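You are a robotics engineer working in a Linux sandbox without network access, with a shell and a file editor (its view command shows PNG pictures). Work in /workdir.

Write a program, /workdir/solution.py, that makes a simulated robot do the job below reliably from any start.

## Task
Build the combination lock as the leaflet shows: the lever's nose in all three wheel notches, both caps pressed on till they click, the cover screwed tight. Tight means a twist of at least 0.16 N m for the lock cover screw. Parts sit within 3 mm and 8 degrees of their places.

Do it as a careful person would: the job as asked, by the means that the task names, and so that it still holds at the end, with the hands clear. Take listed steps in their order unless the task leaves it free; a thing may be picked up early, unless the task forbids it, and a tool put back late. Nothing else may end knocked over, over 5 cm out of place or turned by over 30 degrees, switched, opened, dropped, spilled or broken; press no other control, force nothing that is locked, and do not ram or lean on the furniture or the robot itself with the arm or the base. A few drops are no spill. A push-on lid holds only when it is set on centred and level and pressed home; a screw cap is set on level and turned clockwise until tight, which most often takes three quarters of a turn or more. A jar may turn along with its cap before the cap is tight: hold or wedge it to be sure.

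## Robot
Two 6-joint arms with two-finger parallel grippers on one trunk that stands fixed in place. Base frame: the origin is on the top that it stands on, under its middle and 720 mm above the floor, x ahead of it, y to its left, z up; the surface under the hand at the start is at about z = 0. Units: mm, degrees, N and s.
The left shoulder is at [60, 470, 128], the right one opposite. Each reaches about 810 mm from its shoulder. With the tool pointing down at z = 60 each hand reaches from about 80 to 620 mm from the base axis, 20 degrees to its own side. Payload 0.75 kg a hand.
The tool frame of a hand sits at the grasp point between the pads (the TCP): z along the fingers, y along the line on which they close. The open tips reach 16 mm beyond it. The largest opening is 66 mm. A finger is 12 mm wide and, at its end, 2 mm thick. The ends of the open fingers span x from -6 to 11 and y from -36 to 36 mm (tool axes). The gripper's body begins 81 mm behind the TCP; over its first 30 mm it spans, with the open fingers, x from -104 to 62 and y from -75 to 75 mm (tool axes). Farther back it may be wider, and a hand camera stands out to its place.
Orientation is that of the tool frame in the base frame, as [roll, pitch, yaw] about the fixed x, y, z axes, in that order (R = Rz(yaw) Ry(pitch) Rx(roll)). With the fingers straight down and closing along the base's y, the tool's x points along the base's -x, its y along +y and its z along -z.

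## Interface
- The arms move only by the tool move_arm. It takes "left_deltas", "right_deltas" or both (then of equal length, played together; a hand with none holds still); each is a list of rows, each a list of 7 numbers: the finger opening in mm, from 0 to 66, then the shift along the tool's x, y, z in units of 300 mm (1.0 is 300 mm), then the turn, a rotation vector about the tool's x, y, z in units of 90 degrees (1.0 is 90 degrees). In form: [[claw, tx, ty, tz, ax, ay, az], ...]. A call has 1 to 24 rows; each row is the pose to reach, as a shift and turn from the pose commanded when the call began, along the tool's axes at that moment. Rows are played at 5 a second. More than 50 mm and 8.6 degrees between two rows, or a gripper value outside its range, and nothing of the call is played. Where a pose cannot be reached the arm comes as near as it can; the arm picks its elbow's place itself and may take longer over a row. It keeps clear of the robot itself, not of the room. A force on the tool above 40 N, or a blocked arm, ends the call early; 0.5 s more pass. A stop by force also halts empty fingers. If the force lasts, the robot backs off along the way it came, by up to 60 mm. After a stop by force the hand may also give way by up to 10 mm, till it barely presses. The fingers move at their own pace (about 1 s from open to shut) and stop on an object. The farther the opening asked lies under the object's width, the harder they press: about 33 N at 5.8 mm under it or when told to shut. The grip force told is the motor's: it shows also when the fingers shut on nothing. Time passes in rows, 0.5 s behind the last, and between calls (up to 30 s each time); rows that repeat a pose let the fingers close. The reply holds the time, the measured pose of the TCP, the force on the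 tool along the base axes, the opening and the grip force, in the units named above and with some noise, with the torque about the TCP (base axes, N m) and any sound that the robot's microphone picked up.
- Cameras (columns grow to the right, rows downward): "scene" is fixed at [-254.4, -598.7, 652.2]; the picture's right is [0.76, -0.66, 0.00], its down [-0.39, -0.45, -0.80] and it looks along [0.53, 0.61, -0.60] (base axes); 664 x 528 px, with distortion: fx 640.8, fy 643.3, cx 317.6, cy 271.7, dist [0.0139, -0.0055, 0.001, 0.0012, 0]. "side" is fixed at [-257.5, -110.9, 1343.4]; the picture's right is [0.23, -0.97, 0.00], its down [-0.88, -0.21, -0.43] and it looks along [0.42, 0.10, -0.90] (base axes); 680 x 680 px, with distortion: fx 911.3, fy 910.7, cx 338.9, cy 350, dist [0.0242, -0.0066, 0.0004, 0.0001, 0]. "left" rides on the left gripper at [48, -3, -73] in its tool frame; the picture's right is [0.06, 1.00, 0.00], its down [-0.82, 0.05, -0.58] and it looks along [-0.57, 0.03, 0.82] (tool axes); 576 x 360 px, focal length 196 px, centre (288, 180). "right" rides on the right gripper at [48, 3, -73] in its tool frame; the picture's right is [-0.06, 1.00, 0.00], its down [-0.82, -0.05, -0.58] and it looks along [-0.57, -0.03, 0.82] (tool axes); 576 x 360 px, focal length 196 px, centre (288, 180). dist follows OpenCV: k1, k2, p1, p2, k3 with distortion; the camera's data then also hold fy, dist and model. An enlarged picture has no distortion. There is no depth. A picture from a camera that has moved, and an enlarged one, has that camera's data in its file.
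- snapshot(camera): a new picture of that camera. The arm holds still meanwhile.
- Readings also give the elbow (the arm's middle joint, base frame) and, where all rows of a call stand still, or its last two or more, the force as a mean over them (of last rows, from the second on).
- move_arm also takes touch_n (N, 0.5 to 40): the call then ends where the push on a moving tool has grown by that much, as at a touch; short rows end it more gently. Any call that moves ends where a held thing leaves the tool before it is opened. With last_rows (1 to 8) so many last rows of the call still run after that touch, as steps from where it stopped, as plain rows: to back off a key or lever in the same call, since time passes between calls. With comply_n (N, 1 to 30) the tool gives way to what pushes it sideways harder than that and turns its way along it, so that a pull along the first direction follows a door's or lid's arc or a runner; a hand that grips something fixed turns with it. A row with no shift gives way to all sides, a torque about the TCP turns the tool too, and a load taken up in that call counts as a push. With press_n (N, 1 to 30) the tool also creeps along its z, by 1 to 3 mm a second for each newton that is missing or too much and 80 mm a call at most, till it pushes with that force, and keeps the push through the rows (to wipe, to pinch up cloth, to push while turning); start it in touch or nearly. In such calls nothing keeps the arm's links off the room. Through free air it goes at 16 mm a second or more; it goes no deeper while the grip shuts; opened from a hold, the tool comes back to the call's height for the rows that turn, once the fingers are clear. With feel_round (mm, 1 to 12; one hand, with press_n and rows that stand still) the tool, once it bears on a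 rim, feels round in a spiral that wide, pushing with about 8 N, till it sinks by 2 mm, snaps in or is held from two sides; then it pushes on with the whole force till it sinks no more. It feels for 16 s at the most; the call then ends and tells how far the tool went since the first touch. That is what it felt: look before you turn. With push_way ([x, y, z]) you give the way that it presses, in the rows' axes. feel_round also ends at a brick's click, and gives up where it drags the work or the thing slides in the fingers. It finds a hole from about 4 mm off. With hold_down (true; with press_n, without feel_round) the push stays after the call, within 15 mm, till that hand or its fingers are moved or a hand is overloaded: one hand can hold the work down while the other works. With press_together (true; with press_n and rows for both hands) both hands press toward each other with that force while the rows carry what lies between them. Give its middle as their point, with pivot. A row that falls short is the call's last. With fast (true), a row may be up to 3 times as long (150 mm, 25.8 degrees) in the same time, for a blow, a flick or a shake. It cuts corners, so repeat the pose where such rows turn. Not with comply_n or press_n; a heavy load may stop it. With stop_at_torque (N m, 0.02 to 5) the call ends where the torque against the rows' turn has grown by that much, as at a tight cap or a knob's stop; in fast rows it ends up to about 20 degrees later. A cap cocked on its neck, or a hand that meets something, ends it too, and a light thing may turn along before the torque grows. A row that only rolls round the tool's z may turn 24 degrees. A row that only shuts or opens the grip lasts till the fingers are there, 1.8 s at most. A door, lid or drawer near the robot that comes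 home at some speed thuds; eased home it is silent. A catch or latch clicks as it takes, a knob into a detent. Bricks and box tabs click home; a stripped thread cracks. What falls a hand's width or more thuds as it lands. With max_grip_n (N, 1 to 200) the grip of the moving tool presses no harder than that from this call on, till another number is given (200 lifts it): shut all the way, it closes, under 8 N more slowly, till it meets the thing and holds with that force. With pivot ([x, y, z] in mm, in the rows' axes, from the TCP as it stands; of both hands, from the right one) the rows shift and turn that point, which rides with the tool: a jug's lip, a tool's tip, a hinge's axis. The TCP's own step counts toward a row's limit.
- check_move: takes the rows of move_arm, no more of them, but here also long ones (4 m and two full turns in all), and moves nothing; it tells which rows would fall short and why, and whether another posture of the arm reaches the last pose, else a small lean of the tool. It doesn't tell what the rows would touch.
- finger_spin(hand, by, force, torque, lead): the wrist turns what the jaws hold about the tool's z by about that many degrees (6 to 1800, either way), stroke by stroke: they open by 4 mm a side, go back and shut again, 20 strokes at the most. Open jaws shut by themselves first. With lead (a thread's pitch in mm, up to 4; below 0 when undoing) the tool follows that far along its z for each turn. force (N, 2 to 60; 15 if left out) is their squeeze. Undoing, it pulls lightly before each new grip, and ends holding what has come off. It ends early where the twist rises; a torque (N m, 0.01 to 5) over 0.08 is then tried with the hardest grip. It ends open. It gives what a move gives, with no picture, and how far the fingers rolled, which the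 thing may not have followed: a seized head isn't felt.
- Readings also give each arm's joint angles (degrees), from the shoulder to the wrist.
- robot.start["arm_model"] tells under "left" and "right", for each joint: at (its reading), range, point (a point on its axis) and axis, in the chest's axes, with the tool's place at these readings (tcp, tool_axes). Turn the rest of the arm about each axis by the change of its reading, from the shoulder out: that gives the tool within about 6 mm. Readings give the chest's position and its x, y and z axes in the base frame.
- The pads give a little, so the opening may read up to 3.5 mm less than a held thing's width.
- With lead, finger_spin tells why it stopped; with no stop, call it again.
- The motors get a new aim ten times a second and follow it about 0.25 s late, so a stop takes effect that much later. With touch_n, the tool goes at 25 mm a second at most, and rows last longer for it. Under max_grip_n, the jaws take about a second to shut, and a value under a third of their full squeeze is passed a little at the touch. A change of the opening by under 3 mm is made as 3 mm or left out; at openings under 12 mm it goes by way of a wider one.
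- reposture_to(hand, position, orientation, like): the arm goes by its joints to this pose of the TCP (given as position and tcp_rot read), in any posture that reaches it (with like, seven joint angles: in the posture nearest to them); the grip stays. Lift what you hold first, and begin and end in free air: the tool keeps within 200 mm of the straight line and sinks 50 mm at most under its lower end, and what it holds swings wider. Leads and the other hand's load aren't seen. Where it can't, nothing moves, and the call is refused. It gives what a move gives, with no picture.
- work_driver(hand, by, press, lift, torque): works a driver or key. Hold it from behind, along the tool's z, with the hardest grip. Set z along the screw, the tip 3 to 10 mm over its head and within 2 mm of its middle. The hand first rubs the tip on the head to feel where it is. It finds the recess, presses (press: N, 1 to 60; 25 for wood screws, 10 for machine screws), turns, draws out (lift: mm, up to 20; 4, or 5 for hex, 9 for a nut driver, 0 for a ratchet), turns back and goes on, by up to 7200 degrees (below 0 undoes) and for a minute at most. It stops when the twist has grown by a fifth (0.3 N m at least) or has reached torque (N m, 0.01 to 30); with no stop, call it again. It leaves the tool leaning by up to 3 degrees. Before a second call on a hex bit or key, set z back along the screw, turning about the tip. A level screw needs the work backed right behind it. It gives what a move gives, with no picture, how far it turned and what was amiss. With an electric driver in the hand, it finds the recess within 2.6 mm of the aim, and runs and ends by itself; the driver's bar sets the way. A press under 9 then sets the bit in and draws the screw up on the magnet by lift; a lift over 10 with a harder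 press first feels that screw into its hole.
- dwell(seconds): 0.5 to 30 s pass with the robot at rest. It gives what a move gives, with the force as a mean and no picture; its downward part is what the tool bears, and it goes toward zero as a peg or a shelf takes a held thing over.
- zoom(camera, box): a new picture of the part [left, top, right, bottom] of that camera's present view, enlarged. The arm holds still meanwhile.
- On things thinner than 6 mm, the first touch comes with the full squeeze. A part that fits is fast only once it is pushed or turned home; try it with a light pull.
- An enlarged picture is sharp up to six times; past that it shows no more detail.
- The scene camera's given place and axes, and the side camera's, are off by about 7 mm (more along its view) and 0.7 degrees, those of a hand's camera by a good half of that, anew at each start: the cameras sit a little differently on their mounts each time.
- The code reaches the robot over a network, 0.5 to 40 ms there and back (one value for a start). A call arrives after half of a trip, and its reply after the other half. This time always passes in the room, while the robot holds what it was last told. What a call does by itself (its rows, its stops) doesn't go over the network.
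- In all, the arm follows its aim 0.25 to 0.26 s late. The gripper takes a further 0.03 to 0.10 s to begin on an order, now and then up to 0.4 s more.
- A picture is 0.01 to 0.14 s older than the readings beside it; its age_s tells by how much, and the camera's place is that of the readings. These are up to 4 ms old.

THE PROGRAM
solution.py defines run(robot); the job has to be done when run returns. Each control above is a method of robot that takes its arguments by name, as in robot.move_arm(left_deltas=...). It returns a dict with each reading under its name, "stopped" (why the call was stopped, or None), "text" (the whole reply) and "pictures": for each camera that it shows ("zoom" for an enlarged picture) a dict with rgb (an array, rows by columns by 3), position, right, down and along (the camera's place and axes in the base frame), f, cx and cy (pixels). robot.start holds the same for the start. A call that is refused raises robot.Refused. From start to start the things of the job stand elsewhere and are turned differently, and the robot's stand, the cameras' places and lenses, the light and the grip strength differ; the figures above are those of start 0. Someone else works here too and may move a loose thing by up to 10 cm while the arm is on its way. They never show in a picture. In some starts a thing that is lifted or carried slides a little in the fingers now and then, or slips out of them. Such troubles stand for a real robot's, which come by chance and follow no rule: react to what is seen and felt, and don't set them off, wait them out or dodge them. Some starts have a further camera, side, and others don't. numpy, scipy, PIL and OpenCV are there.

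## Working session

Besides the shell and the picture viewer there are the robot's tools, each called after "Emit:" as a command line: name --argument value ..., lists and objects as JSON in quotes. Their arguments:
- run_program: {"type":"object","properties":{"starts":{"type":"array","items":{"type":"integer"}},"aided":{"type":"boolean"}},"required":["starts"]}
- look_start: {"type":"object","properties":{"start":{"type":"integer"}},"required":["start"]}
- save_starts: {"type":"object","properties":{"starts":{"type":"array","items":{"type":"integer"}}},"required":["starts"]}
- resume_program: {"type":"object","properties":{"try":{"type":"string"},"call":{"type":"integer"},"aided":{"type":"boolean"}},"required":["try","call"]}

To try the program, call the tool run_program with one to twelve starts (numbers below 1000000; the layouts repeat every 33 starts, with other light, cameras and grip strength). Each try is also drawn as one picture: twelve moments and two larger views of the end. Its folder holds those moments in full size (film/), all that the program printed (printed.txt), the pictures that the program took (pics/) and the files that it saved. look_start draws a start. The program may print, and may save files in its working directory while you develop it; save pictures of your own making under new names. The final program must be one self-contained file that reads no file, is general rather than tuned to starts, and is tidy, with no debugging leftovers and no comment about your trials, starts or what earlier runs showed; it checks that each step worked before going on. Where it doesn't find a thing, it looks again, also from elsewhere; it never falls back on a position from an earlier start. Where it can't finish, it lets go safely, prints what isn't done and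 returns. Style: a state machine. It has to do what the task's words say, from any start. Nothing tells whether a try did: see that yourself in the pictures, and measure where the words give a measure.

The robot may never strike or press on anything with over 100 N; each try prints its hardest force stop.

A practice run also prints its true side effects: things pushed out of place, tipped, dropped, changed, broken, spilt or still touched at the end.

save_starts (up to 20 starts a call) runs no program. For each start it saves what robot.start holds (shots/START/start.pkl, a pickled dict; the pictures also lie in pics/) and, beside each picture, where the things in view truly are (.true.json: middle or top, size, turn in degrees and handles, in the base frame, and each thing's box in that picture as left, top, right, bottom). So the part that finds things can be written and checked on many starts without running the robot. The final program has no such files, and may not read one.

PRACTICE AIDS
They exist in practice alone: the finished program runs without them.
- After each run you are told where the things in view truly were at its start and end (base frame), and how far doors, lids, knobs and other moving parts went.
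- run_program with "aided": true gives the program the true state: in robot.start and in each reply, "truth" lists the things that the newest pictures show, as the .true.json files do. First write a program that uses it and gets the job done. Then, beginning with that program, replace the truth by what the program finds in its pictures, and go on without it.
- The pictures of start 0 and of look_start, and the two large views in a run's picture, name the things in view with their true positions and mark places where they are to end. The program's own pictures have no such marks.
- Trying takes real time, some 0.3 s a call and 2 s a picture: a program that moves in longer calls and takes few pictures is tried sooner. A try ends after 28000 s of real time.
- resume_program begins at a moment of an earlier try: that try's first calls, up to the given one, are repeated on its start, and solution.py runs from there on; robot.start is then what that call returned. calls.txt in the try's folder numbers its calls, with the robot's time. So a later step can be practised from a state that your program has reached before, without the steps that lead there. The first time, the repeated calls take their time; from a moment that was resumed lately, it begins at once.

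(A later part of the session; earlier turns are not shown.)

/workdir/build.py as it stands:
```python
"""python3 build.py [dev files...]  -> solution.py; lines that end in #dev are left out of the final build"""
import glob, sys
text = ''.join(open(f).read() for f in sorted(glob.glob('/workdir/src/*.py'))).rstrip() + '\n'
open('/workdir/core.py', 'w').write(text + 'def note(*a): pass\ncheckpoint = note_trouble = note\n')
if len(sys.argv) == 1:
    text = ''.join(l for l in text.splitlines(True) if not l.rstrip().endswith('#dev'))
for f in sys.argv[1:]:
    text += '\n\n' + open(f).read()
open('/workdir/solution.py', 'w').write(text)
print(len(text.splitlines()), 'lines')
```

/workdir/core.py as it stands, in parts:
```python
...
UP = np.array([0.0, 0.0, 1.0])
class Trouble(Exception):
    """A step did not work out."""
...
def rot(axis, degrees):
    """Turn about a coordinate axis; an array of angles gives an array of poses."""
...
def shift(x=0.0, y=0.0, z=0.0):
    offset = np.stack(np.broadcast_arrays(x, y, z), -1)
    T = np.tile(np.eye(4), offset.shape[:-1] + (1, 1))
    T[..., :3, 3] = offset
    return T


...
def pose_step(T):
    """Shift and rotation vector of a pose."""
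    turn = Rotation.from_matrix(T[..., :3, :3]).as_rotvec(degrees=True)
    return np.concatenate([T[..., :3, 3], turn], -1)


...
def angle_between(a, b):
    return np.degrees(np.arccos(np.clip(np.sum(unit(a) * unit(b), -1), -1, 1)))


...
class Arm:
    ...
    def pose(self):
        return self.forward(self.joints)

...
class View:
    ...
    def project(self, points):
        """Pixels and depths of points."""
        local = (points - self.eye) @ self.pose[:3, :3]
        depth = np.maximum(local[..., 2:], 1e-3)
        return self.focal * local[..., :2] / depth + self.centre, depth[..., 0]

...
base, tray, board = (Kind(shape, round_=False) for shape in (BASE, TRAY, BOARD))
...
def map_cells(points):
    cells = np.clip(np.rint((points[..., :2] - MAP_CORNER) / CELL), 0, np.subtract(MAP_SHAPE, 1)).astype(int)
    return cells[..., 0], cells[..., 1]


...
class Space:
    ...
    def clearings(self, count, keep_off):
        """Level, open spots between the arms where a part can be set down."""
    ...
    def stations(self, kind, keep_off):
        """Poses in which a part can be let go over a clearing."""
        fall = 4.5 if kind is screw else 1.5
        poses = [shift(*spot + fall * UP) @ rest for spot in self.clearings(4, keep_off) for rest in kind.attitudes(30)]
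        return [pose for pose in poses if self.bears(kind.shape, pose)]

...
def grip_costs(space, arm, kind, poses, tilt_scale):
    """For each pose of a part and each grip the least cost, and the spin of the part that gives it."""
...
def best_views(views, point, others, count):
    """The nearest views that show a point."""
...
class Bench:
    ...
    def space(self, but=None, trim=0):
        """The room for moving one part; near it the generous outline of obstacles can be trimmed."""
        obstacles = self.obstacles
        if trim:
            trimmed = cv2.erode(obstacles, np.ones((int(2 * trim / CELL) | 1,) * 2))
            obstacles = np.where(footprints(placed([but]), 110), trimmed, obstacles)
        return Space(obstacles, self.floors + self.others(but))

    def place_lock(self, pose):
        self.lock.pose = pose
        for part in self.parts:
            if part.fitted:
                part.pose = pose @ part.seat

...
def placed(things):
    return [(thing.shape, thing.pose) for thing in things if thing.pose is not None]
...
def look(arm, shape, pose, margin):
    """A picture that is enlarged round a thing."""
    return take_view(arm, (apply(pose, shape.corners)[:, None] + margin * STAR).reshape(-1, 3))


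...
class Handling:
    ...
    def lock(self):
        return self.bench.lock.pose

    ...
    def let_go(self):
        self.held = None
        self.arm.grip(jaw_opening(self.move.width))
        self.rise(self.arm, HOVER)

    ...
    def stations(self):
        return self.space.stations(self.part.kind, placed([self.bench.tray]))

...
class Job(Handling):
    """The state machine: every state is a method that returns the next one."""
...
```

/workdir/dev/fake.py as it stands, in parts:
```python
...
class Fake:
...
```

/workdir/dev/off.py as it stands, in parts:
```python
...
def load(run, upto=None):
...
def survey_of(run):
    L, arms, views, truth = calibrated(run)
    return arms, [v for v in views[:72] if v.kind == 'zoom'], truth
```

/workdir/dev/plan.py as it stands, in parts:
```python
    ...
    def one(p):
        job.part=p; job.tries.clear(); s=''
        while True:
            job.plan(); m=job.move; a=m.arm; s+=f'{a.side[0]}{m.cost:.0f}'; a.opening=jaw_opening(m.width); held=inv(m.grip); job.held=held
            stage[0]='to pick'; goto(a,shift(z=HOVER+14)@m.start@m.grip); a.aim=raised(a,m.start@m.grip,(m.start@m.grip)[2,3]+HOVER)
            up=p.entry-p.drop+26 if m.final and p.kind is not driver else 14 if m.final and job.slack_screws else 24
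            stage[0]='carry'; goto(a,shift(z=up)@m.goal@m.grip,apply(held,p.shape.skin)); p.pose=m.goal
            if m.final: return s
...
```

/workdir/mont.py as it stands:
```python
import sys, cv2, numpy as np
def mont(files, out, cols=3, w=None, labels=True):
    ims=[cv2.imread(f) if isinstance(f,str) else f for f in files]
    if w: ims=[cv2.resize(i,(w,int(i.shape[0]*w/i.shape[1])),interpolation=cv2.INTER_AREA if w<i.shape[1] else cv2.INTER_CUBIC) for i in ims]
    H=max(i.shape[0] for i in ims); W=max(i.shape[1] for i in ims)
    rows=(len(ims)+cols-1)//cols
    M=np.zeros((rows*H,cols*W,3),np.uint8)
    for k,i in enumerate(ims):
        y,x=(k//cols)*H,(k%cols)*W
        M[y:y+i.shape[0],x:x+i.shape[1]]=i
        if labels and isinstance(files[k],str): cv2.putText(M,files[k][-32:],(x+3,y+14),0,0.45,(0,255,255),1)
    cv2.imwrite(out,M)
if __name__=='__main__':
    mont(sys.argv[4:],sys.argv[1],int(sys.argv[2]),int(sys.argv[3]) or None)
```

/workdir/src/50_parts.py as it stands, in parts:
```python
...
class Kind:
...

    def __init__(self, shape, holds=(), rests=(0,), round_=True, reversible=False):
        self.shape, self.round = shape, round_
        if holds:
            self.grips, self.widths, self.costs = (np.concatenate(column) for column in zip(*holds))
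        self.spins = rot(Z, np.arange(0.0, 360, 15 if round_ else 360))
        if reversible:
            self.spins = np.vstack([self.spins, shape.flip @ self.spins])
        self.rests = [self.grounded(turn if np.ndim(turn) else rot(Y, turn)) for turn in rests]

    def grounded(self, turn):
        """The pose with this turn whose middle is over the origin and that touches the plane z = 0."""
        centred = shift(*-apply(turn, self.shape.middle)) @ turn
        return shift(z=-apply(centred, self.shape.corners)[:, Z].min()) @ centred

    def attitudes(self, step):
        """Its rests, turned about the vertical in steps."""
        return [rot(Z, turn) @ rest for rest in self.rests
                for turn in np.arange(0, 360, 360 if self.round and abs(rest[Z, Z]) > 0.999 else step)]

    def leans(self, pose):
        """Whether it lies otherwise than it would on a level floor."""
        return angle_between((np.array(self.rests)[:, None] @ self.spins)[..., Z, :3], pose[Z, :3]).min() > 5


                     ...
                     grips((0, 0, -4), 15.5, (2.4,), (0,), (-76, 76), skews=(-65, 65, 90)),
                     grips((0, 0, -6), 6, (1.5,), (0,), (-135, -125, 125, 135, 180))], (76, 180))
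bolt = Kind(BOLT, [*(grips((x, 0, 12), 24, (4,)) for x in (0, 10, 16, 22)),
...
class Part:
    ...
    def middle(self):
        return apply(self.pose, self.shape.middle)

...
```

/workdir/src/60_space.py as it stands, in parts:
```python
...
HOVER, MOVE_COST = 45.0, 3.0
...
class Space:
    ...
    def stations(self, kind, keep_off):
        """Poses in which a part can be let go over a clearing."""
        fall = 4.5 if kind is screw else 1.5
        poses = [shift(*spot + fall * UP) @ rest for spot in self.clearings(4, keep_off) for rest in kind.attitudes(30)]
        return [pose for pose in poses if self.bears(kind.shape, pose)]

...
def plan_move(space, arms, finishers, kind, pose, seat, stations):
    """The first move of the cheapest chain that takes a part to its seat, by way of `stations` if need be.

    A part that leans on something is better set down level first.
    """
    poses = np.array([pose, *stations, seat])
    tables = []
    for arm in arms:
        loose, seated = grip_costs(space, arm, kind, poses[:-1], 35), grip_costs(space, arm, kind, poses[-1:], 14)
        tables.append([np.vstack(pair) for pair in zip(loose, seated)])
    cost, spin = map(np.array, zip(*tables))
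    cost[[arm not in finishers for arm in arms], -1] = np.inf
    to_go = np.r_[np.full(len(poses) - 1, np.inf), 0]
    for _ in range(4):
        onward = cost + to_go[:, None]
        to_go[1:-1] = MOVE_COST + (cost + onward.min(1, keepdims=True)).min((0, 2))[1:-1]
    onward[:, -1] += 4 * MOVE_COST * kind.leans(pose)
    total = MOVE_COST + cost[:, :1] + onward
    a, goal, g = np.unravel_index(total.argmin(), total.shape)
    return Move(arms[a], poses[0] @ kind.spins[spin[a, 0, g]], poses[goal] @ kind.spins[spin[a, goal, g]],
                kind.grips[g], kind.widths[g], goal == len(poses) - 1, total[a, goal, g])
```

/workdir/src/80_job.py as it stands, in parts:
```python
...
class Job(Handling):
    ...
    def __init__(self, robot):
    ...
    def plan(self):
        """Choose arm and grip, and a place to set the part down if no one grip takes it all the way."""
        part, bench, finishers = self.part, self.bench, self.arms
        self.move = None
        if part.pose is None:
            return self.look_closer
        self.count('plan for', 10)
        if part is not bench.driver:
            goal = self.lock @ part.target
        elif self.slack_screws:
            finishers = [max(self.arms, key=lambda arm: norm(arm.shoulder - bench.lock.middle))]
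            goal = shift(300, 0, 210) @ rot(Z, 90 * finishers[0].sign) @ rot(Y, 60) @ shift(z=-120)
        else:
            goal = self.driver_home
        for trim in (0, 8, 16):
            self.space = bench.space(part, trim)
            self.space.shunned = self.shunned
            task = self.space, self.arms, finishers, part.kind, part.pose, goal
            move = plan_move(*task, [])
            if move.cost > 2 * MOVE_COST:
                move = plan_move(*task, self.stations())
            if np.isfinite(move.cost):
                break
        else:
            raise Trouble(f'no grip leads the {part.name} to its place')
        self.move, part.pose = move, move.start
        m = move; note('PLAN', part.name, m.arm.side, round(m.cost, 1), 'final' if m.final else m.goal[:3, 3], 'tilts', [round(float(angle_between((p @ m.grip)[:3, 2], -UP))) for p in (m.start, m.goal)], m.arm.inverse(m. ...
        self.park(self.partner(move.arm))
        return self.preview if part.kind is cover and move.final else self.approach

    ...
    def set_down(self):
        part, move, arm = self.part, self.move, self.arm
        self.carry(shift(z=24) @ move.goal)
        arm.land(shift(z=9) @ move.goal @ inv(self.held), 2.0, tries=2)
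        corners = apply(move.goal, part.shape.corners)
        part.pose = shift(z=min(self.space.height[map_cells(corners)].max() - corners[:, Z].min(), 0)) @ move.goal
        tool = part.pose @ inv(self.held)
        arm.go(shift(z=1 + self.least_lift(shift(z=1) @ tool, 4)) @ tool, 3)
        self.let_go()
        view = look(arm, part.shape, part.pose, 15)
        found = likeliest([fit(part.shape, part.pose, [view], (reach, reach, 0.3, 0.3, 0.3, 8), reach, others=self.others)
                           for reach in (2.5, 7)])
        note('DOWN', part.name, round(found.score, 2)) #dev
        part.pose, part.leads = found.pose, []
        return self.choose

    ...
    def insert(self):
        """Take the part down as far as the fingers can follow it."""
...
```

```bash
cd /workdir && cat > /tmp/p1.py <<'E'
from dev.off import *
from dev.fake import Fake
for run,name in (('008_start19','screw 1'),('008_start8','screw 2')):
    out,H,_=pickle.load(open(f'/tmp/det_{run}.pkl','rb')); job=Job(Fake(0)); B=job.bench; B.obstacles=H
    for p in [B.lock,B.board,B.tray,B.driver]+B.parts: p.pose=out[p.name]
    for p in B.parts:
        if p.name==name: break
        p.fitted=True
    B.place_lock(B.lock.pose); job.part=p
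    print(run,name,pose_step(p.pose), p.pose[:3,2], 'lock',B.lock.pose[:3,3], 'board', B.board.pose[:3,3], 'tray', B.tray.pose[:3,3])
    job.space=S=B.space(p); st=job.stations(); print(len(st),'stations', S.clearings(4, placed([B.tray])))
    for a in job.arms:
        c,_=grip_costs(S,a,p.kind,p.pose[None],35); print(a.side,'pick',np.isfinite(c).sum(),c.min(), c.round(1))
        c,_=grip_costs(S,a,p.kind,(B.lock.pose@p.target)[None],14); print(a.side,'seat',np.isfinite(c).sum(),c.min(), c.round(1))
    im=np.clip(S.height*2,0,255).astype('uint8'); im=cv2.cvtColor(im,cv2.COLOR_GRAY2BGR); i,j=map_cells(p.middle); cv2.circle(im,(int(j),int(i)),6,(0,0,255),1); cv2.imwrite(f'/tmp/h_{run}.png',im[::-1,::-1])
E
./py -W ignore /tmp/p1.py && python3 mont.py /tmp/m.png 2 880 /tmp/h_008_start19.png /tmp/h_008_start8.png
```

```text
008_start19 screw 1 [330.61 -58.67   4.79   0.   179.99   0.01] [ 0.  0. -1.] lock [282.22  76.13  -0.27] board [ 284.88 -159.97   -0.19] tray [289.58 306.47  -0.68]
52 stations [array([130.,  10.,   0.]), array([130., -40.,   0.]), array([130.,  60.,   0.]), array([90., 90.,  0.])]
left pick 0 inf [[inf inf inf inf inf inf inf inf inf inf inf inf inf inf inf inf inf inf inf inf inf inf inf inf inf inf inf inf inf inf inf inf inf inf inf inf inf inf inf inf inf inf inf inf inf inf inf inf inf
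  inf inf inf inf inf inf inf inf inf inf inf inf inf inf inf inf inf inf inf inf inf inf inf inf inf inf inf inf inf inf inf inf inf inf inf inf inf inf inf inf inf inf inf inf inf inf inf inf inf
  inf inf inf inf inf inf inf inf inf inf inf inf inf inf inf inf inf inf inf inf inf inf inf inf inf inf inf inf inf inf inf inf inf inf inf inf inf inf inf inf inf inf inf inf inf inf inf inf inf
  inf inf inf inf inf inf inf inf inf inf inf inf inf inf inf inf inf inf inf inf inf inf inf inf inf inf inf inf inf inf inf inf inf inf inf inf inf inf inf inf inf inf inf inf inf inf inf inf inf
  inf inf inf inf inf inf inf inf inf inf inf inf inf inf inf inf inf inf inf inf inf inf inf inf inf inf inf inf inf inf inf inf inf inf inf inf inf inf inf inf inf inf inf inf inf inf inf inf inf
  inf inf inf inf inf inf inf inf inf inf inf inf inf inf inf inf inf inf inf inf inf inf inf inf inf inf inf inf inf inf inf inf inf inf inf inf inf inf inf inf inf inf inf inf inf inf inf inf inf
  inf inf inf inf inf inf inf inf inf inf inf inf inf inf inf inf inf inf inf inf inf inf inf inf inf inf inf inf inf inf inf inf inf inf inf inf inf inf inf inf inf inf inf inf inf inf inf inf inf
  inf inf inf inf inf inf inf inf inf inf inf inf inf inf inf inf inf inf inf inf inf inf inf inf inf inf inf inf inf inf inf inf inf inf inf inf inf inf inf inf inf inf inf inf inf inf inf inf inf
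  inf inf inf inf inf inf inf inf inf inf inf inf inf inf inf inf inf inf inf inf inf inf inf inf inf inf inf inf inf inf inf inf inf inf inf inf inf inf inf inf inf inf inf inf inf inf inf inf inf
  inf inf inf inf inf inf]]
left seat 138 0.11654736061585698 [[ inf  inf  inf  inf  inf  inf  inf  inf  inf  inf  inf  inf  inf  inf  inf  inf  inf  inf  inf  inf  inf  inf  inf  inf  inf  inf  inf  inf  inf  inf  inf  inf  inf  inf  inf  inf  inf  inf  inf
   inf  inf  inf  inf  inf  inf  inf  inf  inf  inf  inf  inf  inf  inf  inf  inf  inf  inf  inf  inf  inf  inf  inf  inf  inf  inf  inf  inf  inf  inf  inf  inf  inf  inf  inf  inf  inf  inf  inf
   inf  inf  inf  inf  inf  inf  inf  inf  inf  inf  inf  inf  inf  inf  inf  inf  inf  inf  inf  inf  inf  inf  inf  inf  inf  inf  inf  inf  inf  inf  inf  inf  inf  inf  inf  inf  inf  inf  inf
   inf  inf  inf  inf  inf  inf  inf  inf  inf  inf  inf  inf  inf  inf  inf  inf  inf  inf  inf  inf  inf  inf  inf  inf  inf  inf  inf  inf  inf  inf  inf  inf  inf 20.2 20.  20.2 20.4 20.2 20.4
  17.  16.8 17.  17.3 17.1 17.3 14.2 14.  14.2 14.4 14.3 14.5 11.6 11.5 11.7 11.9 11.7 11.9  9.3  9.1  9.3  9.5  9.4  9.6  7.2  7.   7.2  7.4  7.3  7.5  5.4  5.2  5.4  5.6  5.5  5.7  3.9  3.7  3.9
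   4.1  4.   4.2  2.6  2.5  2.7  2.9  2.7  2.9  1.6  1.5  1.7  1.9  1.7  1.9  0.9  0.7  0.9  1.1  1.   1.2  0.4  0.3  0.5  0.7  0.5  0.7  0.3  0.1  0.3  0.5  0.4  0.6  0.3  0.2  0.4  0.6  0.4  0.6
   0.6  0.5  0.7  0.9  0.7  0.9  1.2  1.   1.2  1.4  1.3  1.5  2.   1.8  2.   2.2  2.1  2.3  3.   2.9  3.1  3.3  3.1  3.3  4.4  4.2  4.4  4.6  4.5  4.7  6.   5.8  6.   6.2  6.   6.2  7.8  7.7  7.9
   8.1  7.9  8.2 10.1 10.  10.2 10.4 10.2 10.4 12.5 12.4 12.6 12.8 12.6 12.8  inf  inf  inf  inf  inf  inf  inf  inf  inf  inf  inf  inf  inf  inf  inf  inf  inf  inf  inf  inf  inf  inf  inf  inf
   inf  inf  inf  inf  inf  inf  inf  inf  inf  inf  inf  inf  inf  inf  inf  inf  inf  inf  inf  inf  inf  inf  inf  inf  inf  inf  inf  inf  inf  inf  inf  inf  inf  inf  inf  inf  inf  inf  inf
   inf  inf  inf  inf  inf  inf  inf  inf  inf  inf  inf  inf  inf  inf  inf  inf  inf  inf  inf  inf  inf  inf  inf  inf  inf  inf  inf  inf  inf  inf  inf  inf  inf  inf  inf  inf  inf  inf  inf
   inf  inf  inf  inf  inf  inf  inf  inf  inf  inf  inf  inf  inf  inf  inf  inf  inf  inf  inf  inf  inf  inf  inf  inf  inf  inf  inf  inf  inf  inf  inf  inf  inf  inf  inf  inf  inf  inf  inf
   inf  inf  inf  inf  inf  inf  inf  inf  inf  inf  inf  inf  inf  inf  inf  inf  inf  inf]]
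right pick 7 0.055835676518907036 [[inf inf inf inf 1.2 1.3 inf inf inf 0.8 inf inf inf inf inf inf inf inf inf inf inf inf inf inf inf inf inf inf inf inf inf inf inf inf inf inf inf inf inf inf inf inf inf inf inf inf inf inf inf
  inf inf inf inf inf inf inf inf inf inf inf inf inf inf inf inf inf inf inf inf inf inf inf inf inf inf inf inf inf inf inf inf inf inf inf inf inf inf inf inf inf inf inf inf inf inf inf inf inf
  inf inf inf inf inf inf inf inf inf inf inf inf inf inf inf inf inf inf inf inf inf inf inf inf inf inf inf inf inf inf inf inf inf inf inf inf inf inf inf inf inf inf inf inf inf inf inf inf inf
  inf inf inf inf inf inf inf inf inf inf inf inf inf inf inf inf inf inf inf inf inf inf inf inf inf inf inf inf inf inf inf inf inf inf inf inf inf inf inf inf inf inf inf inf inf inf inf inf inf
  inf inf inf inf inf inf inf inf inf inf inf inf inf inf inf inf inf inf inf inf inf inf inf inf inf inf inf inf inf inf inf inf inf inf inf inf inf inf inf inf inf inf inf inf inf inf inf inf inf
  inf inf inf inf inf inf inf inf inf inf inf inf inf inf inf inf inf inf inf inf inf inf inf inf inf inf inf inf inf inf inf inf inf inf inf inf inf inf inf inf inf inf inf inf inf inf inf inf inf
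  inf inf inf inf inf inf inf inf inf inf inf inf inf inf inf inf inf inf inf inf inf inf inf inf inf inf inf inf inf inf inf inf inf inf inf inf inf inf inf inf inf inf inf inf inf inf inf inf inf
  inf inf inf inf inf inf inf inf inf inf inf inf inf inf inf inf inf inf inf inf inf inf inf inf inf inf inf inf inf inf inf inf inf inf inf inf inf inf inf inf inf inf inf inf inf inf inf inf inf
  inf inf inf inf inf inf inf inf inf inf inf inf inf inf inf inf inf inf inf inf inf inf inf inf inf inf inf inf inf inf inf inf inf inf inf inf inf inf 1.3 0.7 inf inf inf inf inf inf inf inf inf
  inf inf inf inf 2.7 0.1]]
right seat 138 0.12437059238508638 [[ inf  inf  inf  inf  inf  inf  inf  inf  inf  inf  inf  inf  inf  inf  inf  inf  inf  inf  inf  inf  inf  inf  inf  inf  inf  inf  inf  inf  inf  inf  inf  inf  inf  inf  inf  inf  inf  inf  inf
   inf  inf  inf  inf  inf  inf  inf  inf  inf  inf  inf  inf  inf  inf  inf  inf  inf  inf  inf  inf  inf  inf  inf  inf  inf  inf  inf  inf  inf  inf  inf  inf  inf  inf  inf  inf  inf  inf  inf
   inf  inf  inf  inf  inf  inf  inf  inf  inf  inf  inf  inf  inf  inf  inf  inf  inf  inf  inf  inf  inf  inf  inf  inf  inf  inf  inf  inf  inf  inf  inf  inf  inf  inf  inf  inf  inf  inf  inf
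   inf  inf  inf  inf  inf  inf  inf  inf  inf  inf  inf  inf  inf  inf  inf  inf  inf  inf  inf  inf  inf  inf  inf  inf  inf  inf  inf  inf  inf  inf  inf  inf  inf 20.  19.9 20.1 20.3 20.1 20.3
  17.  16.8 17.  17.2 17.1 17.3 14.1 14.  14.2 14.4 14.2 14.4 11.5 11.4 11.6 11.8 11.6 11.8  9.2  9.   9.2  9.4  9.3  9.5  7.1  6.9  7.1  7.3  7.2  7.4  5.3  5.1  5.3  5.5  5.4  5.6  3.8  3.6  3.8
   4.   3.9  4.1  2.6  2.4  2.6  2.8  2.7  2.9  1.6  1.4  1.6  1.8  1.7  1.9  0.8  0.7  0.9  1.1  0.9  1.1  0.4  0.2  0.4  0.6  0.5  0.7  0.3  0.1  0.3  0.5  0.4  0.6  0.3  0.2  0.4  0.6  0.4  0.6
   0.6  0.5  0.7  0.9  0.7  0.9  1.2  1.   1.2  1.4  1.3  1.5  2.   1.8  2.   2.2  2.1  2.3  3.   2.9  3.1  3.3  3.1  3.3  4.4  4.2  4.4  4.6  4.5  4.7  5.9  5.8  6.   6.2  6.   6.2  7.8  7.6  7.8
   8.   7.9  8.1  9.9  9.7  9.9 10.1 10.  10.2 12.2 12.1 12.3 12.5 12.3 12.5  inf  inf  inf  inf  inf  inf  inf  inf  inf  inf  inf  inf  inf  inf  inf  inf  inf  inf  inf  inf  inf  inf  inf  inf
   inf  inf  inf  inf  inf  inf  inf  inf  inf  inf  inf  inf  inf  inf  inf  inf  inf  inf  inf  inf  inf  inf  inf  inf  inf  inf  inf  inf  inf  inf  inf  inf  inf  inf  inf  inf  inf  inf  inf
   inf  inf  inf  inf  inf  inf  inf  inf  inf  inf  inf  inf  inf  inf  inf  inf  inf  inf  inf  inf  inf  inf  inf  inf  inf  inf  inf  inf  inf  inf  inf  inf  inf  inf  inf  inf  inf  inf  inf
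   inf  inf  inf  inf  inf  inf  inf  inf  inf  inf  inf  inf  inf  inf  inf  inf  inf  inf  inf  inf  inf  inf  inf  inf  inf  inf  inf  inf  inf  inf  inf  inf  inf  inf  inf  inf  inf  inf  inf
   inf  inf  inf  inf  inf  inf  inf  inf  inf  inf  inf  inf  inf  inf  inf  inf  inf  inf]]
008_start8 screw 2 [405.71 270.86  10.21  -3.49  83.68   3.4 ] [0.99 0.08 0.11] lock [223.71  72.07  -1.03] board [ 243.52 -173.95   -0.68] tray [290.15 295.93  -0.68]
52 stations [array([110.,  20.,   0.]), array([110., -30.,   0.]), array([100.,  70.,   0.]), array([100., -80.,   0.])]
left pick 0 inf [[inf inf inf inf inf inf inf inf inf inf inf inf inf inf inf inf inf inf inf inf inf inf inf inf inf inf inf inf inf inf inf inf inf inf inf inf inf inf inf inf inf inf inf inf inf inf inf inf inf
  inf inf inf inf inf inf inf inf inf inf inf inf inf inf inf inf inf inf inf inf inf inf inf inf inf inf inf inf inf inf inf inf inf inf inf inf inf inf inf inf inf inf inf inf inf inf inf inf inf
  inf inf inf inf inf inf inf inf inf inf inf inf inf inf inf inf inf inf inf inf inf inf inf inf inf inf inf inf inf inf inf inf inf inf inf inf inf inf inf inf inf inf inf inf inf inf inf inf inf
  inf inf inf inf inf inf inf inf inf inf inf inf inf inf inf inf inf inf inf inf inf inf inf inf inf inf inf inf inf inf inf inf inf inf inf inf inf inf inf inf inf inf inf inf inf inf inf inf inf
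  inf inf inf inf inf inf inf inf inf inf inf inf inf inf inf inf inf inf inf inf inf inf inf inf inf inf inf inf inf inf inf inf inf inf inf inf inf inf inf inf inf inf inf inf inf inf inf inf inf
  inf inf inf inf inf inf inf inf inf inf inf inf inf inf inf inf inf inf inf inf inf inf inf inf inf inf inf inf inf inf inf inf inf inf inf inf inf inf inf inf inf inf inf inf inf inf inf inf inf
  inf inf inf inf inf inf inf inf inf inf inf inf inf inf inf inf inf inf inf inf inf inf inf inf inf inf inf inf inf inf inf inf inf inf inf inf inf inf inf inf inf inf inf inf inf inf inf inf inf
  inf inf inf inf inf inf inf inf inf inf inf inf inf inf inf inf inf inf inf inf inf inf inf inf inf inf inf inf inf inf inf inf inf inf inf inf inf inf inf inf inf inf inf inf inf inf inf inf inf
  inf inf inf inf inf inf inf inf inf inf inf inf inf inf inf inf inf inf inf inf inf inf inf inf inf inf inf inf inf inf inf inf inf inf inf inf inf inf inf inf inf inf inf inf inf inf inf inf inf
  inf inf inf inf inf inf]]
left seat 138 0.017646261248666785 [[ inf  inf  inf  inf  inf  inf  inf  inf  inf  inf  inf  inf  inf  inf  inf  inf  inf  inf  inf  inf  inf  inf  inf  inf  inf  inf  inf  inf  inf  inf  inf  inf  inf  inf  inf  inf  inf  inf  inf
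   inf  inf  inf  inf  inf  inf  inf  inf  inf  inf  inf  inf  inf  inf  inf  inf  inf  inf  inf  inf  inf  inf  inf  inf  inf  inf  inf  inf  inf  inf  inf  inf  inf  inf  inf  inf  inf  inf  inf
   inf  inf  inf  inf  inf  inf  inf  inf  inf  inf  inf  inf  inf  inf  inf  inf  inf  inf  inf  inf  inf  inf  inf  inf  inf  inf  inf  inf  inf  inf  inf  inf  inf  inf  inf  inf  inf  inf  inf
   inf  inf  inf  inf  inf  inf  inf  inf  inf  inf  inf  inf  inf  inf  inf  inf  inf  inf  inf  inf  inf  inf  inf  inf  inf  inf  inf  inf  inf  inf  inf  inf  inf 20.1 20.  20.1 20.4 20.2 20.4
  17.  16.9 17.1 17.3 17.1 17.3 14.2 14.1 14.3 14.5 14.3 14.5 11.7 11.5 11.7 11.9 11.8 12.   9.3  9.2  9.4  9.6  9.4  9.6  7.2  7.1  7.3  7.5  7.3  7.5  5.4  5.2  5.4  5.6  5.5  5.7  3.8  3.7  3.9
   4.1  3.9  4.1  2.6  2.4  2.6  2.8  2.7  2.9  1.6  1.4  1.6  1.8  1.7  1.9  0.9  0.7  0.9  1.1  1.   1.2  0.4  0.2  0.4  0.6  0.5  0.7  0.2  0.   0.2  0.4  0.3  0.5  0.2  0.1  0.3  0.5  0.3  0.5
   0.5  0.4  0.6  0.8  0.6  0.8  1.1  1.   1.2  1.4  1.2  1.4  1.9  1.8  2.   2.2  2.   2.2  3.   2.9  3.1  3.3  3.1  3.3  4.3  4.2  4.4  4.6  4.4  4.6  5.9  5.8  6.   6.2  6.   6.2  7.7  7.6  7.8
   8.   7.8  8.1  9.9  9.7  9.9 10.1 10.  10.2 12.2 12.1 12.3 12.5 12.3 12.5  inf  inf  inf  inf  inf  inf  inf  inf  inf  inf  inf  inf  inf  inf  inf  inf  inf  inf  inf  inf  inf  inf  inf  inf
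   inf  inf  inf  inf  inf  inf  inf  inf  inf  inf  inf  inf  inf  inf  inf  inf  inf  inf  inf  inf  inf  inf  inf  inf  inf  inf  inf  inf  inf  inf  inf  inf  inf  inf  inf  inf  inf  inf  inf
   inf  inf  inf  inf  inf  inf  inf  inf  inf  inf  inf  inf  inf  inf  inf  inf  inf  inf  inf  inf  inf  inf  inf  inf  inf  inf  inf  inf  inf  inf  inf  inf  inf  inf  inf  inf  inf  inf  inf
   inf  inf  inf  inf  inf  inf  inf  inf  inf  inf  inf  inf  inf  inf  inf  inf  inf  inf  inf  inf  inf  inf  inf  inf  inf  inf  inf  inf  inf  inf  inf  inf  inf  inf  inf  inf  inf  inf  inf
   inf  inf  inf  inf  inf  inf  inf  inf  inf  inf  inf  inf  inf  inf  inf  inf  inf  inf]]
right pick 0 inf [[inf inf inf inf inf inf inf inf inf inf inf inf inf inf inf inf inf inf inf inf inf inf inf inf inf inf inf inf inf inf inf inf inf inf inf inf inf inf inf inf inf inf inf inf inf inf inf inf inf
  inf inf inf inf inf inf inf inf inf inf inf inf inf inf inf inf inf inf inf inf inf inf inf inf inf inf inf inf inf inf inf inf inf inf inf inf inf inf inf inf inf inf inf inf inf inf inf inf inf
  inf inf inf inf inf inf inf inf inf inf inf inf inf inf inf inf inf inf inf inf inf inf inf inf inf inf inf inf inf inf inf inf inf inf inf inf inf inf inf inf inf inf inf inf inf inf inf inf inf
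  inf inf inf inf inf inf inf inf inf inf inf inf inf inf inf inf inf inf inf inf inf inf inf inf inf inf inf inf inf inf inf inf inf inf inf inf inf inf inf inf inf inf inf inf inf inf inf inf inf
  inf inf inf inf inf inf inf inf inf inf inf inf inf inf inf inf inf inf inf inf inf inf inf inf inf inf inf inf inf inf inf inf inf inf inf inf inf inf inf inf inf inf inf inf inf inf inf inf inf
  inf inf inf inf inf inf inf inf inf inf inf inf inf inf inf inf inf inf inf inf inf inf inf inf inf inf inf inf inf inf inf inf inf inf inf inf inf inf inf inf inf inf inf inf inf inf inf inf inf
  inf inf inf inf inf inf inf inf inf inf inf inf inf inf inf inf inf inf inf inf inf inf inf inf inf inf inf inf inf inf inf inf inf inf inf inf inf inf inf inf inf inf inf inf inf inf inf inf inf
  inf inf inf inf inf inf inf inf inf inf inf inf inf inf inf inf inf inf inf inf inf inf inf inf inf inf inf inf inf inf inf inf inf inf inf inf inf inf inf inf inf inf inf inf inf inf inf inf inf
  inf inf inf inf inf inf inf inf inf inf inf inf inf inf inf inf inf inf inf inf inf inf inf inf inf inf inf inf inf inf inf inf inf inf inf inf inf inf inf inf inf inf inf inf inf inf inf inf inf
  inf inf inf inf inf inf]]
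right seat 106 1.7351988551180757 [[ inf  inf  inf  inf  inf  inf  inf  inf  inf  inf  inf  inf  inf  inf  inf  inf  inf  inf  inf  inf  inf  inf  inf  inf  inf  inf  inf  inf  inf  inf  inf  inf  inf  inf  inf  inf  inf  inf  inf
   inf  inf  inf  inf  inf  inf  inf  inf  inf  inf  inf  inf  inf  inf  inf  inf  inf  inf  inf  inf  inf  inf  inf  inf  inf  inf  inf  inf  inf  inf  inf  inf  inf  inf  inf  inf  inf  inf  inf
   inf  inf  inf  inf  inf  inf  inf  inf  inf  inf  inf  inf  inf  inf  inf  inf  inf  inf  inf  inf  inf  inf  inf  inf  inf  inf  inf  inf  inf  inf  inf  inf  inf  inf  inf  inf  inf  inf  inf
   inf  inf  inf  inf  inf  inf  inf  inf  inf  inf  inf  inf  inf  inf  inf  inf  inf  inf  inf  inf  inf  inf  inf  inf  inf  inf  inf  inf  inf  inf  inf  inf  inf 20.1 19.9 20.1 20.3 20.2 20.4
  16.9 16.8 17.  17.2 17.  17.2 14.1 13.9 14.1 14.3 14.2 14.4 11.5 11.3 11.5 11.7 11.6 11.8  9.1  9.   9.2  9.4  9.2  9.4  7.1  6.9  7.1  7.3  7.2  7.4  5.3  5.2  5.4  5.6  5.4  5.6  4.   3.9  4.2
   4.2  4.1  4.4  4.3  4.5  inf  4.6  4.8  inf  inf  inf  inf  inf  inf  inf  inf  inf  inf  inf  inf  inf  inf  inf  inf  inf  inf  inf  inf  inf  inf  inf  inf  inf  inf  inf  inf  inf  inf  inf
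   3.3  2.9  2.7  3.6  3.2  3.   1.9  1.7  1.9  2.2  2.   2.1  2.2  2.   2.2  2.5  2.3  2.5  3.2  3.   3.2  3.4  3.3  3.5  4.5  4.3  4.5  4.7  4.6  4.8  6.1  5.9  6.1  6.3  6.2  6.4  7.9  7.7  7.9
   8.1  8.   8.2 10.   9.9 10.1 10.3 10.1 10.3 12.4 12.2 12.4 12.6 12.5 12.7  inf  inf  inf  inf  inf  inf  inf  inf  inf  inf  inf  inf  inf  inf  inf  inf  inf  inf  inf  inf  inf  inf  inf  inf
   inf  inf  inf  inf  inf  inf  inf  inf  inf  inf  inf  inf  inf  inf  inf  inf  inf  inf  inf  inf  inf  inf  inf  inf  inf  inf  inf  inf  inf  inf  inf  inf  inf  inf  inf  inf  inf  inf  inf
   inf  inf  inf  inf  inf  inf  inf  inf  inf  inf  inf  inf  inf  inf  inf  inf  inf  inf  inf  inf  inf  inf  inf  inf  inf  inf  inf  inf  inf  inf  inf  inf  inf  inf  inf  inf  inf  inf  inf
   inf  inf  inf  inf  inf  inf  inf  inf  inf  inf  inf  inf  inf  inf  inf  inf  inf  inf  inf  inf  inf  inf  inf  inf  inf  inf  inf  inf  inf  inf  inf  inf  inf  inf  inf  inf  inf  inf  inf
   inf  inf  inf  inf  inf  inf  inf  inf  inf  inf  inf  inf  inf  inf  inf  inf  inf  inf]]
```

```bash
cd /workdir && cat > /tmp/p2.py <<'E'
from dev.off import *
for run in ('008_start8','008_start19'):
    arms,views,truth=survey_of(run)
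    out,H,_=pickle.load(open(f'/tmp/det_{run}.pkl','rb'))
    for k,t in truth.items():
        if 'screw' in k: print(run,k,{a:b for a,b in t.items() if a not in('box','name')})
    for k in ('screw 1','screw 2'): print(k, pose_step(out[k]))
    p=out['screw 2' if run.endswith('8') else 'screw 1'][:3,3]
    vs=best_views(views,p,[],4); ims=[]
    for v in vs:
        px=v.project(p)[0].astype(int); im=cv2.copyMakeBorder(v.rgb[...,::-1],60,60,60,60,0)[px[1]:px[1]+120,px[0]:px[0]+120]; ims.append(cv2.resize(im,None,fx=2.5,fy=2.5,interpolation=cv2.INTER_CUBIC))
    cv2.imwrite(f'/tmp/c_{run}.png',np.hstack(ims))
E
./py -W ignore /tmp/p2.py && python3 mont.py /tmp/m.png 1 1200 /tmp/c_008_start8.png /tmp/c_008_start19.png
```

```text
008_start8 lock cover screw0 {'centre': [319.0, -38.0, 4.0], 'size': [11.0, 11.0, 16.0], 'yaw': -45.0, 'tilt': 76, 'foot_top_z': [-4.0, 13.0]}
008_start8 lock cover screw1 {'centre': [337.0, -88.0, 4.0], 'size': [11.0, 11.0, 16.0], 'yaw': -16.0, 'tilt': 76, 'foot_top_z': [-4.0, 13.0]}
screw 1 [335.84 -82.93   5.16 -50.6   63.55  64.76]
screw 2 [405.71 270.86  10.21  -3.49  83.68   3.4 ]
008_start19 lock cover screw0 {'centre': [325.0, -63.0, 8.0], 'size': [11.0, 11.0, 16.0], 'yaw': 81.0, 'tilt': 180, 'foot_top_z': [0.0, 16.0]}
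008_start19 lock cover screw1 {'centre': [493.0, -255.0, 4.0], 'size': [11.0, 11.0, 16.0], 'yaw': 59.0, 'tilt': 75, 'foot_top_z': [-3.0, 12.0]}
screw 1 [330.61 -58.67   4.79   0.   179.99   0.01]
screw 2 [ 498.94 -252.7     5.66   78.45   43.86 -100.42]
```

View /tmp/m.png

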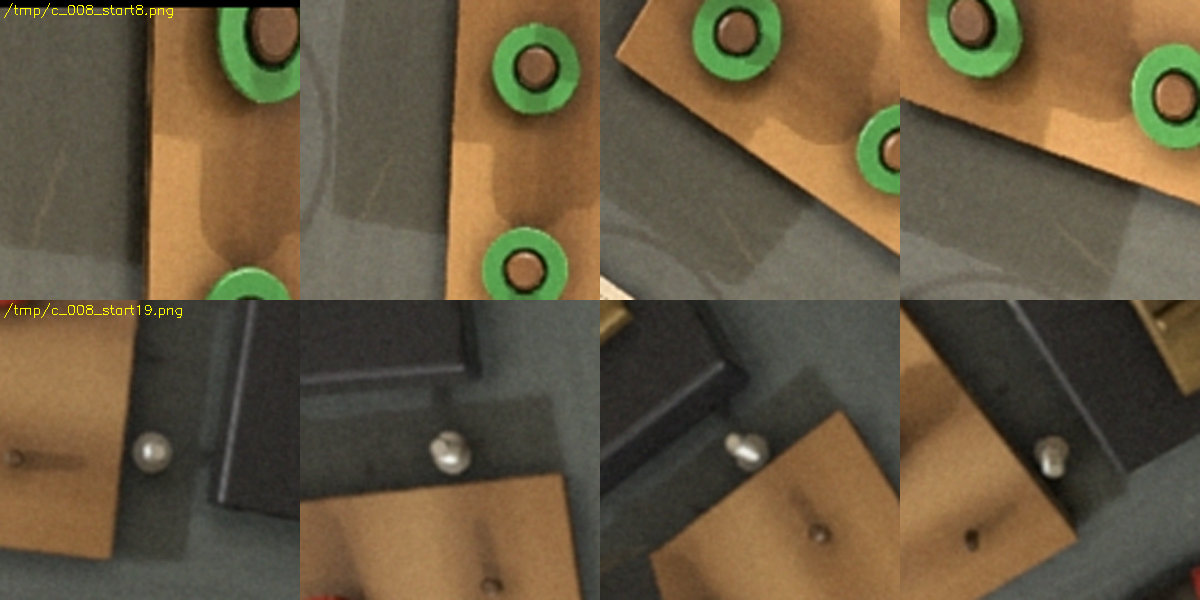

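```bash
cd /workdir && python3 - <<'E'
from dev.ed import sub
sub('src/50_parts.py', ("(-135, -125, 125, 135, 180)", "(-133, -129, -125, 125, 129, 133, 180)"))
E
python3 build.py dev/log.py dev/h.py; cat dev/det.py; (timeout 500 ./py -W ignore dev/det.py 008_start8 026_start5 > /tmp/det0.txt 2>&1 &) ; timeout 500 ./py -W ignore dev/plan.py 008_start19 > /tmp/plan1.txt 2>&1; sleep 60; cut -c1-600 /tmp/det0.txt /tmp/plan1.txt
```

```text
2266 lines
"""offline detection test"""
from dev.off import *
import core
runs=RUNS[int(sys.argv[1])::2] if sys.argv[1] in '01' else sys.argv[1:]
for run in runs:
    arms,views,truth=survey_of(run); R=pickle.load(open(f'/tmp/ref_{run}.pkl','rb')); t0=time.time()
    S=Survey(views); B=Bench(); logs={}; line=[]
    core.note=lambda *a: logs.__setitem__(a[1],list(S.log))
    B.take_stock(S); B.pegs_=B.pegs; things=[B.lock,B.board,B.tray,B.driver]+B.parts
    for p in things:
        T=p.pose
        if T is None: line.append(f'{p.name}:NONE'); continue
        refs=[v for k,v in R.items() if k.rstrip(' 123')==p.name.rstrip(' 123')]; e=''
        if refs:
            r=min(refs,key=lambda v:norm(apply(v[0],p.shape.middle)-p.middle)); d=norm(apply(r[0],p.shape.middle)-p.middle)
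            a=angle_between(r[0][:3,2],p.pose[:3,2]) if p.kind.round else angle_between(r[0][:3,0],p.pose[:3,0])
            if p.kind is cover: a=abs(wrap(heading(T[:3,0])-r[4]['yaw']))
            if p.kind.round and r[4]['tilt'] in (0,180): a=abs(angle_between(T[:3,2],UP)-r[4]['tilt']); d=d*(d>3.5)
            if p.kind in (spring,spacer): a=min(a,180-a)
            if d>1.5 or a>6: e=f' !!d{d:.0f}a{a:.0f}t{angle_between(p.pose[:3,2],UP):.0f}'
        log=logs[p.name]; k=[i for i,l in enumerate(log) if l[3] is T][0]
        same=[q.middle for q in things if q.pose is not None and (q.kind is p.kind or p.kind is spring and q.kind is screw)]
        others=[l for l in log if min(norm(l[0]-m[:2]) for m in same)>14]
        rival=max([l[2] for l in others],default=0); sc=log[k][2]
        if k>5 or e or rival>.75*sc: line.append(f'{p.name[:3]}{p.name[-1]}#{k}/{len(log)} s{sc*100:.0f}'+(f'>{rival*100:.0f}' if others else '')+e)
    pickle.dump(({p.name:p.pose for p in things},B.obstacles,None),open(f'/tmp/det_{run}.pkl','wb'))
    print(run[4:],'%.0fs'%(time.time()-t0),' | '.join(line),flush=True)
start8 61s bolt#0/1 s62 !!d10a11t13 | scr1#0/10 s38>35 | scr2#0/10 s34>35
19 44s lock [282.  76.] plur r12l3 | screw 1: !!carry no grip leads the screw 1 to its place | scr2 r12r9 | scrr r11 lean0 lean0
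```

```bash
cd /workdir && cat > /tmp/p1.py <<'E'
from dev.off import *
from dev.fake import Fake
for run,name in (('008_start19','screw 1'),):
    out,H,_=pickle.load(open(f'/tmp/det_{run}.pkl','rb')); job=Job(Fake(0)); B=job.bench; B.obstacles=H
    for p in [B.lock,B.board,B.tray,B.driver]+B.parts: p.pose=out[p.name]
    for p in B.parts:
        if p.name==name: break
        p.fitted=True
    B.place_lock(B.lock.pose); job.part=p
    job.space=S=B.space(p); st=np.array(job.stations()); print(len(st),'stations')
    G=p.kind.grips
    for a in job.arms:
        c,_=grip_costs(S,a,p.kind,p.pose[None],35); ok=np.flatnonzero(np.isfinite(c[0]))
        cs,_=grip_costs(S,a,p.kind,st,35)
        for g in ok: 
            good=np.flatnonzero(np.isfinite(cs[:,g])); print(a.side,g,'tilt on part',angle_between(G[g][:3,2],-UP).round(),'w',p.kind.widths[g],'cost %.1f'%c[0,g],'stations lying',sum(abs(st[good][:,2,2])<.9),'upturned',sum(abs(st[good][:,2,2])>.9))
        up=[i for i in range(len(st)) if st[i][2,2]<-.9]; ly=[i for i in range(len(st)) if st[i][2,2]>-.9]
        both=np.flatnonzero(np.isfinite(cs[up]).any(0)&np.isfinite(cs[ly]).any(0)); print(a.side,'both',[(int(g),int(angle_between(G[g][:3,2],-UP).round()),p.kind.widths[g]) for g in both])
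        print('  up',sorted({int(angle_between(G[g][:3,2],-UP).round()) for g in np.flatnonzero(np.isfinite(cs[up]).any(0))}),'lying',sorted({int(angle_between(G[g][:3,2],-UP).round()) for g in np.flatnonzero(np.isfinite(cs[ly]).any(0))}))
E
./py -W ignore /tmp/p1.py; cat /tmp/det0.txt; grep -n "def finger_corners" -A22 src/*.py | cut -d- -f3- ; grep -n "HOUSING =\|FINGER_TIP\b.*=\|PAD_MIDDLE.*=" src/*.py
```

```text
52 stations
left both []
  up [125, 129, 130, 133, 135, 140, 145, 150, 155, 160, 165, 170, 175, 180] lying [20, 25, 30, 35, 40, 45, 50, 55, 60, 65, 70, 75, 76, 80, 85, 90, 95, 100, 105, 110, 115, 120, 125, 129, 130]
right 4 tilt on part 180.0 w 11.0 cost 1.2 stations lying 0 upturned 4
right 5 tilt on part 180.0 w 11.0 cost 1.3 stations lying 0 upturned 4
right 9 tilt on part 175.0 w 11.0 cost 0.8 stations lying 0 upturned 4
right 430 tilt on part 175.0 w 11.0 cost 1.3 stations lying 0 upturned 4
right 431 tilt on part 175.0 w 11.0 cost 0.7 stations lying 0 upturned 4
right 447 tilt on part 133.0 w 6.0 cost 4.2 stations lying 0 upturned 4
right 448 tilt on part 180.0 w 6.0 cost 0.1 stations lying 0 upturned 4
right both []
  up [125, 129, 130, 133, 135, 140, 145, 150, 155, 160, 165, 170, 175, 180] lying [20, 25, 30, 35, 40, 45, 50, 55, 60, 65, 70, 75, 76, 80, 85, 90, 95, 100, 105, 110, 115, 120, 125, 130]
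start8 61s bolt#0/1 s62 !!d10a11t13 | scr1#0/10 s38>35 | scr2#0/10 s34>35
src/40_shape.py:115:def finger_corners(width, side):
    return np.array([[[x, side * (width / 2 + y), z] for x, y in ((x0, y0), (x1, y0), (x1, y1), (x0, y1))]
                     for z, x0, x1, y0, y1 in FINGER_SECTIONS])


@lru_cache(maxsize=None)
def finger_shape(width):
    shape = Shape(1.5)
    for side in (-1, 1):
        sections = finger_corners(width, side)
        shape.solids += [np.vstack(sections[:2]), np.vstack(sections[1:])]
        shape.lines(*sections[0], sections[0, 0])
        for tip, knuckle in zip(*sections[:2]):
            shape.lines(tip, knuckle)
    return shape


def seen_edges(shape, pose, view, others=()):
    """The edge samples of a placed shape that a view shows: points, pixels, normals and pixels per mm."""
    eye = apply(inv(pose), view.eye)
    points, tangents = shape.outline(eye)
    keep = view.inside(view.project(apply(pose, points))[0], 4)
    keep[keep] = ~shape.hides(points[keep], eye, -0.08)
src/40_shape.py:110:FINGER_TIP, PAD_MIDDLE = 15.8, 3.5
src/40_shape.py:111:HOUSING = [((-22, 22), (-73, 73), (-102, -72)), ((-118, -56), (-32, 32), (-142, -89)),
src/50_parts.py:68:def grips(point, width, depths, turns=(0, 180), tilts=range(-180, 180, 5), across=(PAD_MIDDLE,), skews=(0,)):
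src/50_parts.py:72:    costs = 0.25 * (max(depths) - depth) + 0.1 * abs(x - PAD_MIDDLE) + 2 * (skew != 0)
src/80_job.py:281:        tools = rot(Z, np.arange(0, 360, 5)) @ shift(z=FINGER_TIP + 0.7) @ DOWN @ shift(x=-1)
```

```bash
cd /workdir && python3 - <<'E'
from dev.ed import sub
sub('src/50_parts.py', ("(-133, -129, -125, 125, 129, 133, 180)", "(-150, -135, 135, 150, 180)"),
("""    def __init__(self, shape, holds=(), rests=(0,), round_=True, reversible=False):
        self.shape, self.round = shape, round_
""", """    def __init__(self, shape, holds=(), rests=(0,), round_=True, reversible=False, topples=()):
        self.shape, self.round = shape, round_
        self.topples = [self.grounded(rot(Y, turn)) for turn in topples]    # let go like this, it falls on its side
"""),
("""    def attitudes(self, step):
        \"\"\"Its rests, turned about the vertical in steps.\"\"\"
        return [rot(Z, turn) @ rest for rest in self.rests
""", """    def attitudes(self, step, more=()):
        \"\"\"Its rests, turned about the vertical in steps.\"\"\"
        return [rot(Z, turn) @ rest for rest in (*self.rests, *more)
"""),
("(-150, -135, 135, 150, 180))], (76, 180))", "(-150, -135, 135, 150, 180))], (76, 180), topples=(105, 118))"))
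sub('src/60_space.py', ("""        fall = 4.5 if kind is screw else 1.5
        poses = [shift(*spot + fall * UP) @ rest for spot in self.clearings(4, keep_off) for rest in kind.attitudes(30)]
""", """        poses = [shift(*spot + 1.5 * UP) @ rest for spot in self.clearings(4, keep_off)
                 for rest in kind.attitudes(30, kind.topples)]
"""),
("""    to_go = np.r_[np.full(len(poses) - 1, np.inf), 0]
    for _ in range(4):
        onward = cost + to_go[:, None]
        to_go[1:-1] = MOVE_COST + (cost + onward.min(1, keepdims=True)).min((0, 2))[1:-1]
""", """    to_go = np.r_[np.full(len(poses) - 1, np.inf), 0]
    fees = MOVE_COST * np.array([1 + 3 * kind.leans(station) for station in stations])
    for _ in range(4):
        onward = cost + to_go[:, None]
        to_go[1:-1] = fees + (cost + onward.min(1, keepdims=True)).min((0, 2))[1:-1]
"""))
sub('src/80_job.py', ("""        self.let_go()
        view = look(arm, part.shape, part.pose, 15)
""", """        self.let_go()
        if part.kind.leans(part.pose):
            part.leads = [part.middle[:2]]
            return self.look_closer
        view = look(arm, part.shape, part.pose, 15)
"""),
("""        else:
            raise Trouble(f'no grip leads""", """        else:
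            if not self.looked_closer:
                part.leads.insert(0, part.middle[:2])
                return self.look_closer
            raise Trouble(f'no grip leads"""))
E
python3 build.py dev/log.py dev/h.py; sed -i 's/job.plan(); m=job.move;/job.looked_closer=True; job.plan(); m=job.move;/; s/p.pose=m.goal$/p.pose=m.goal if m.final or not p.kind.leans(m.goal) else shift(*p.kind.shape.middle*0+np.r_[m.goal[:2,3],0])@rot(Z,heading(m.goal[:3,2]))@p.kind.rests[0]; s+="T"*(not m.final and bool(p.kind.leans(m.goal)))/' dev/plan.py; (timeout 500 ./py -W ignore dev/plan.py 008_start8 026_start16 > /tmp/plan0.txt 2>&1 &) ; timeout 500 ./py -W ignore dev/plan.py 008_start19 008_start20 > /tmp/plan1.txt 2>&1; sleep 10; cut -c1-600 /tmp/det0.txt /tmp/plan0.txt /tmp/plan1.txt
```

```text
2274 lines
start8 61s bolt#0/1 s62 !!d10a11t13 | scr1#0/10 s38>35 | scr2#0/10 s34>35
start5 72s 
8 47s lock [224.  72.] sprg r13r3 | scr1 r16r9 | scr2 r13r9 | scrr r11 lean0 lean0
16 54s lock [280. 270.] levp l18r10l3 | scr1 l12l8 | scr2 r16l8 | scrr l15r10 lean0 lean0
19 57s lock [282.  76.] plur r12l3 | scr1 r29Tr12r9 | scr2 r12r9 | scrr r11 lean0 lean0
20 44s lock [282.  73.] posp r21l12l3 | scr1 l13r9 | scr2 r13r9 | scrr r11 lean1 lean0
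```

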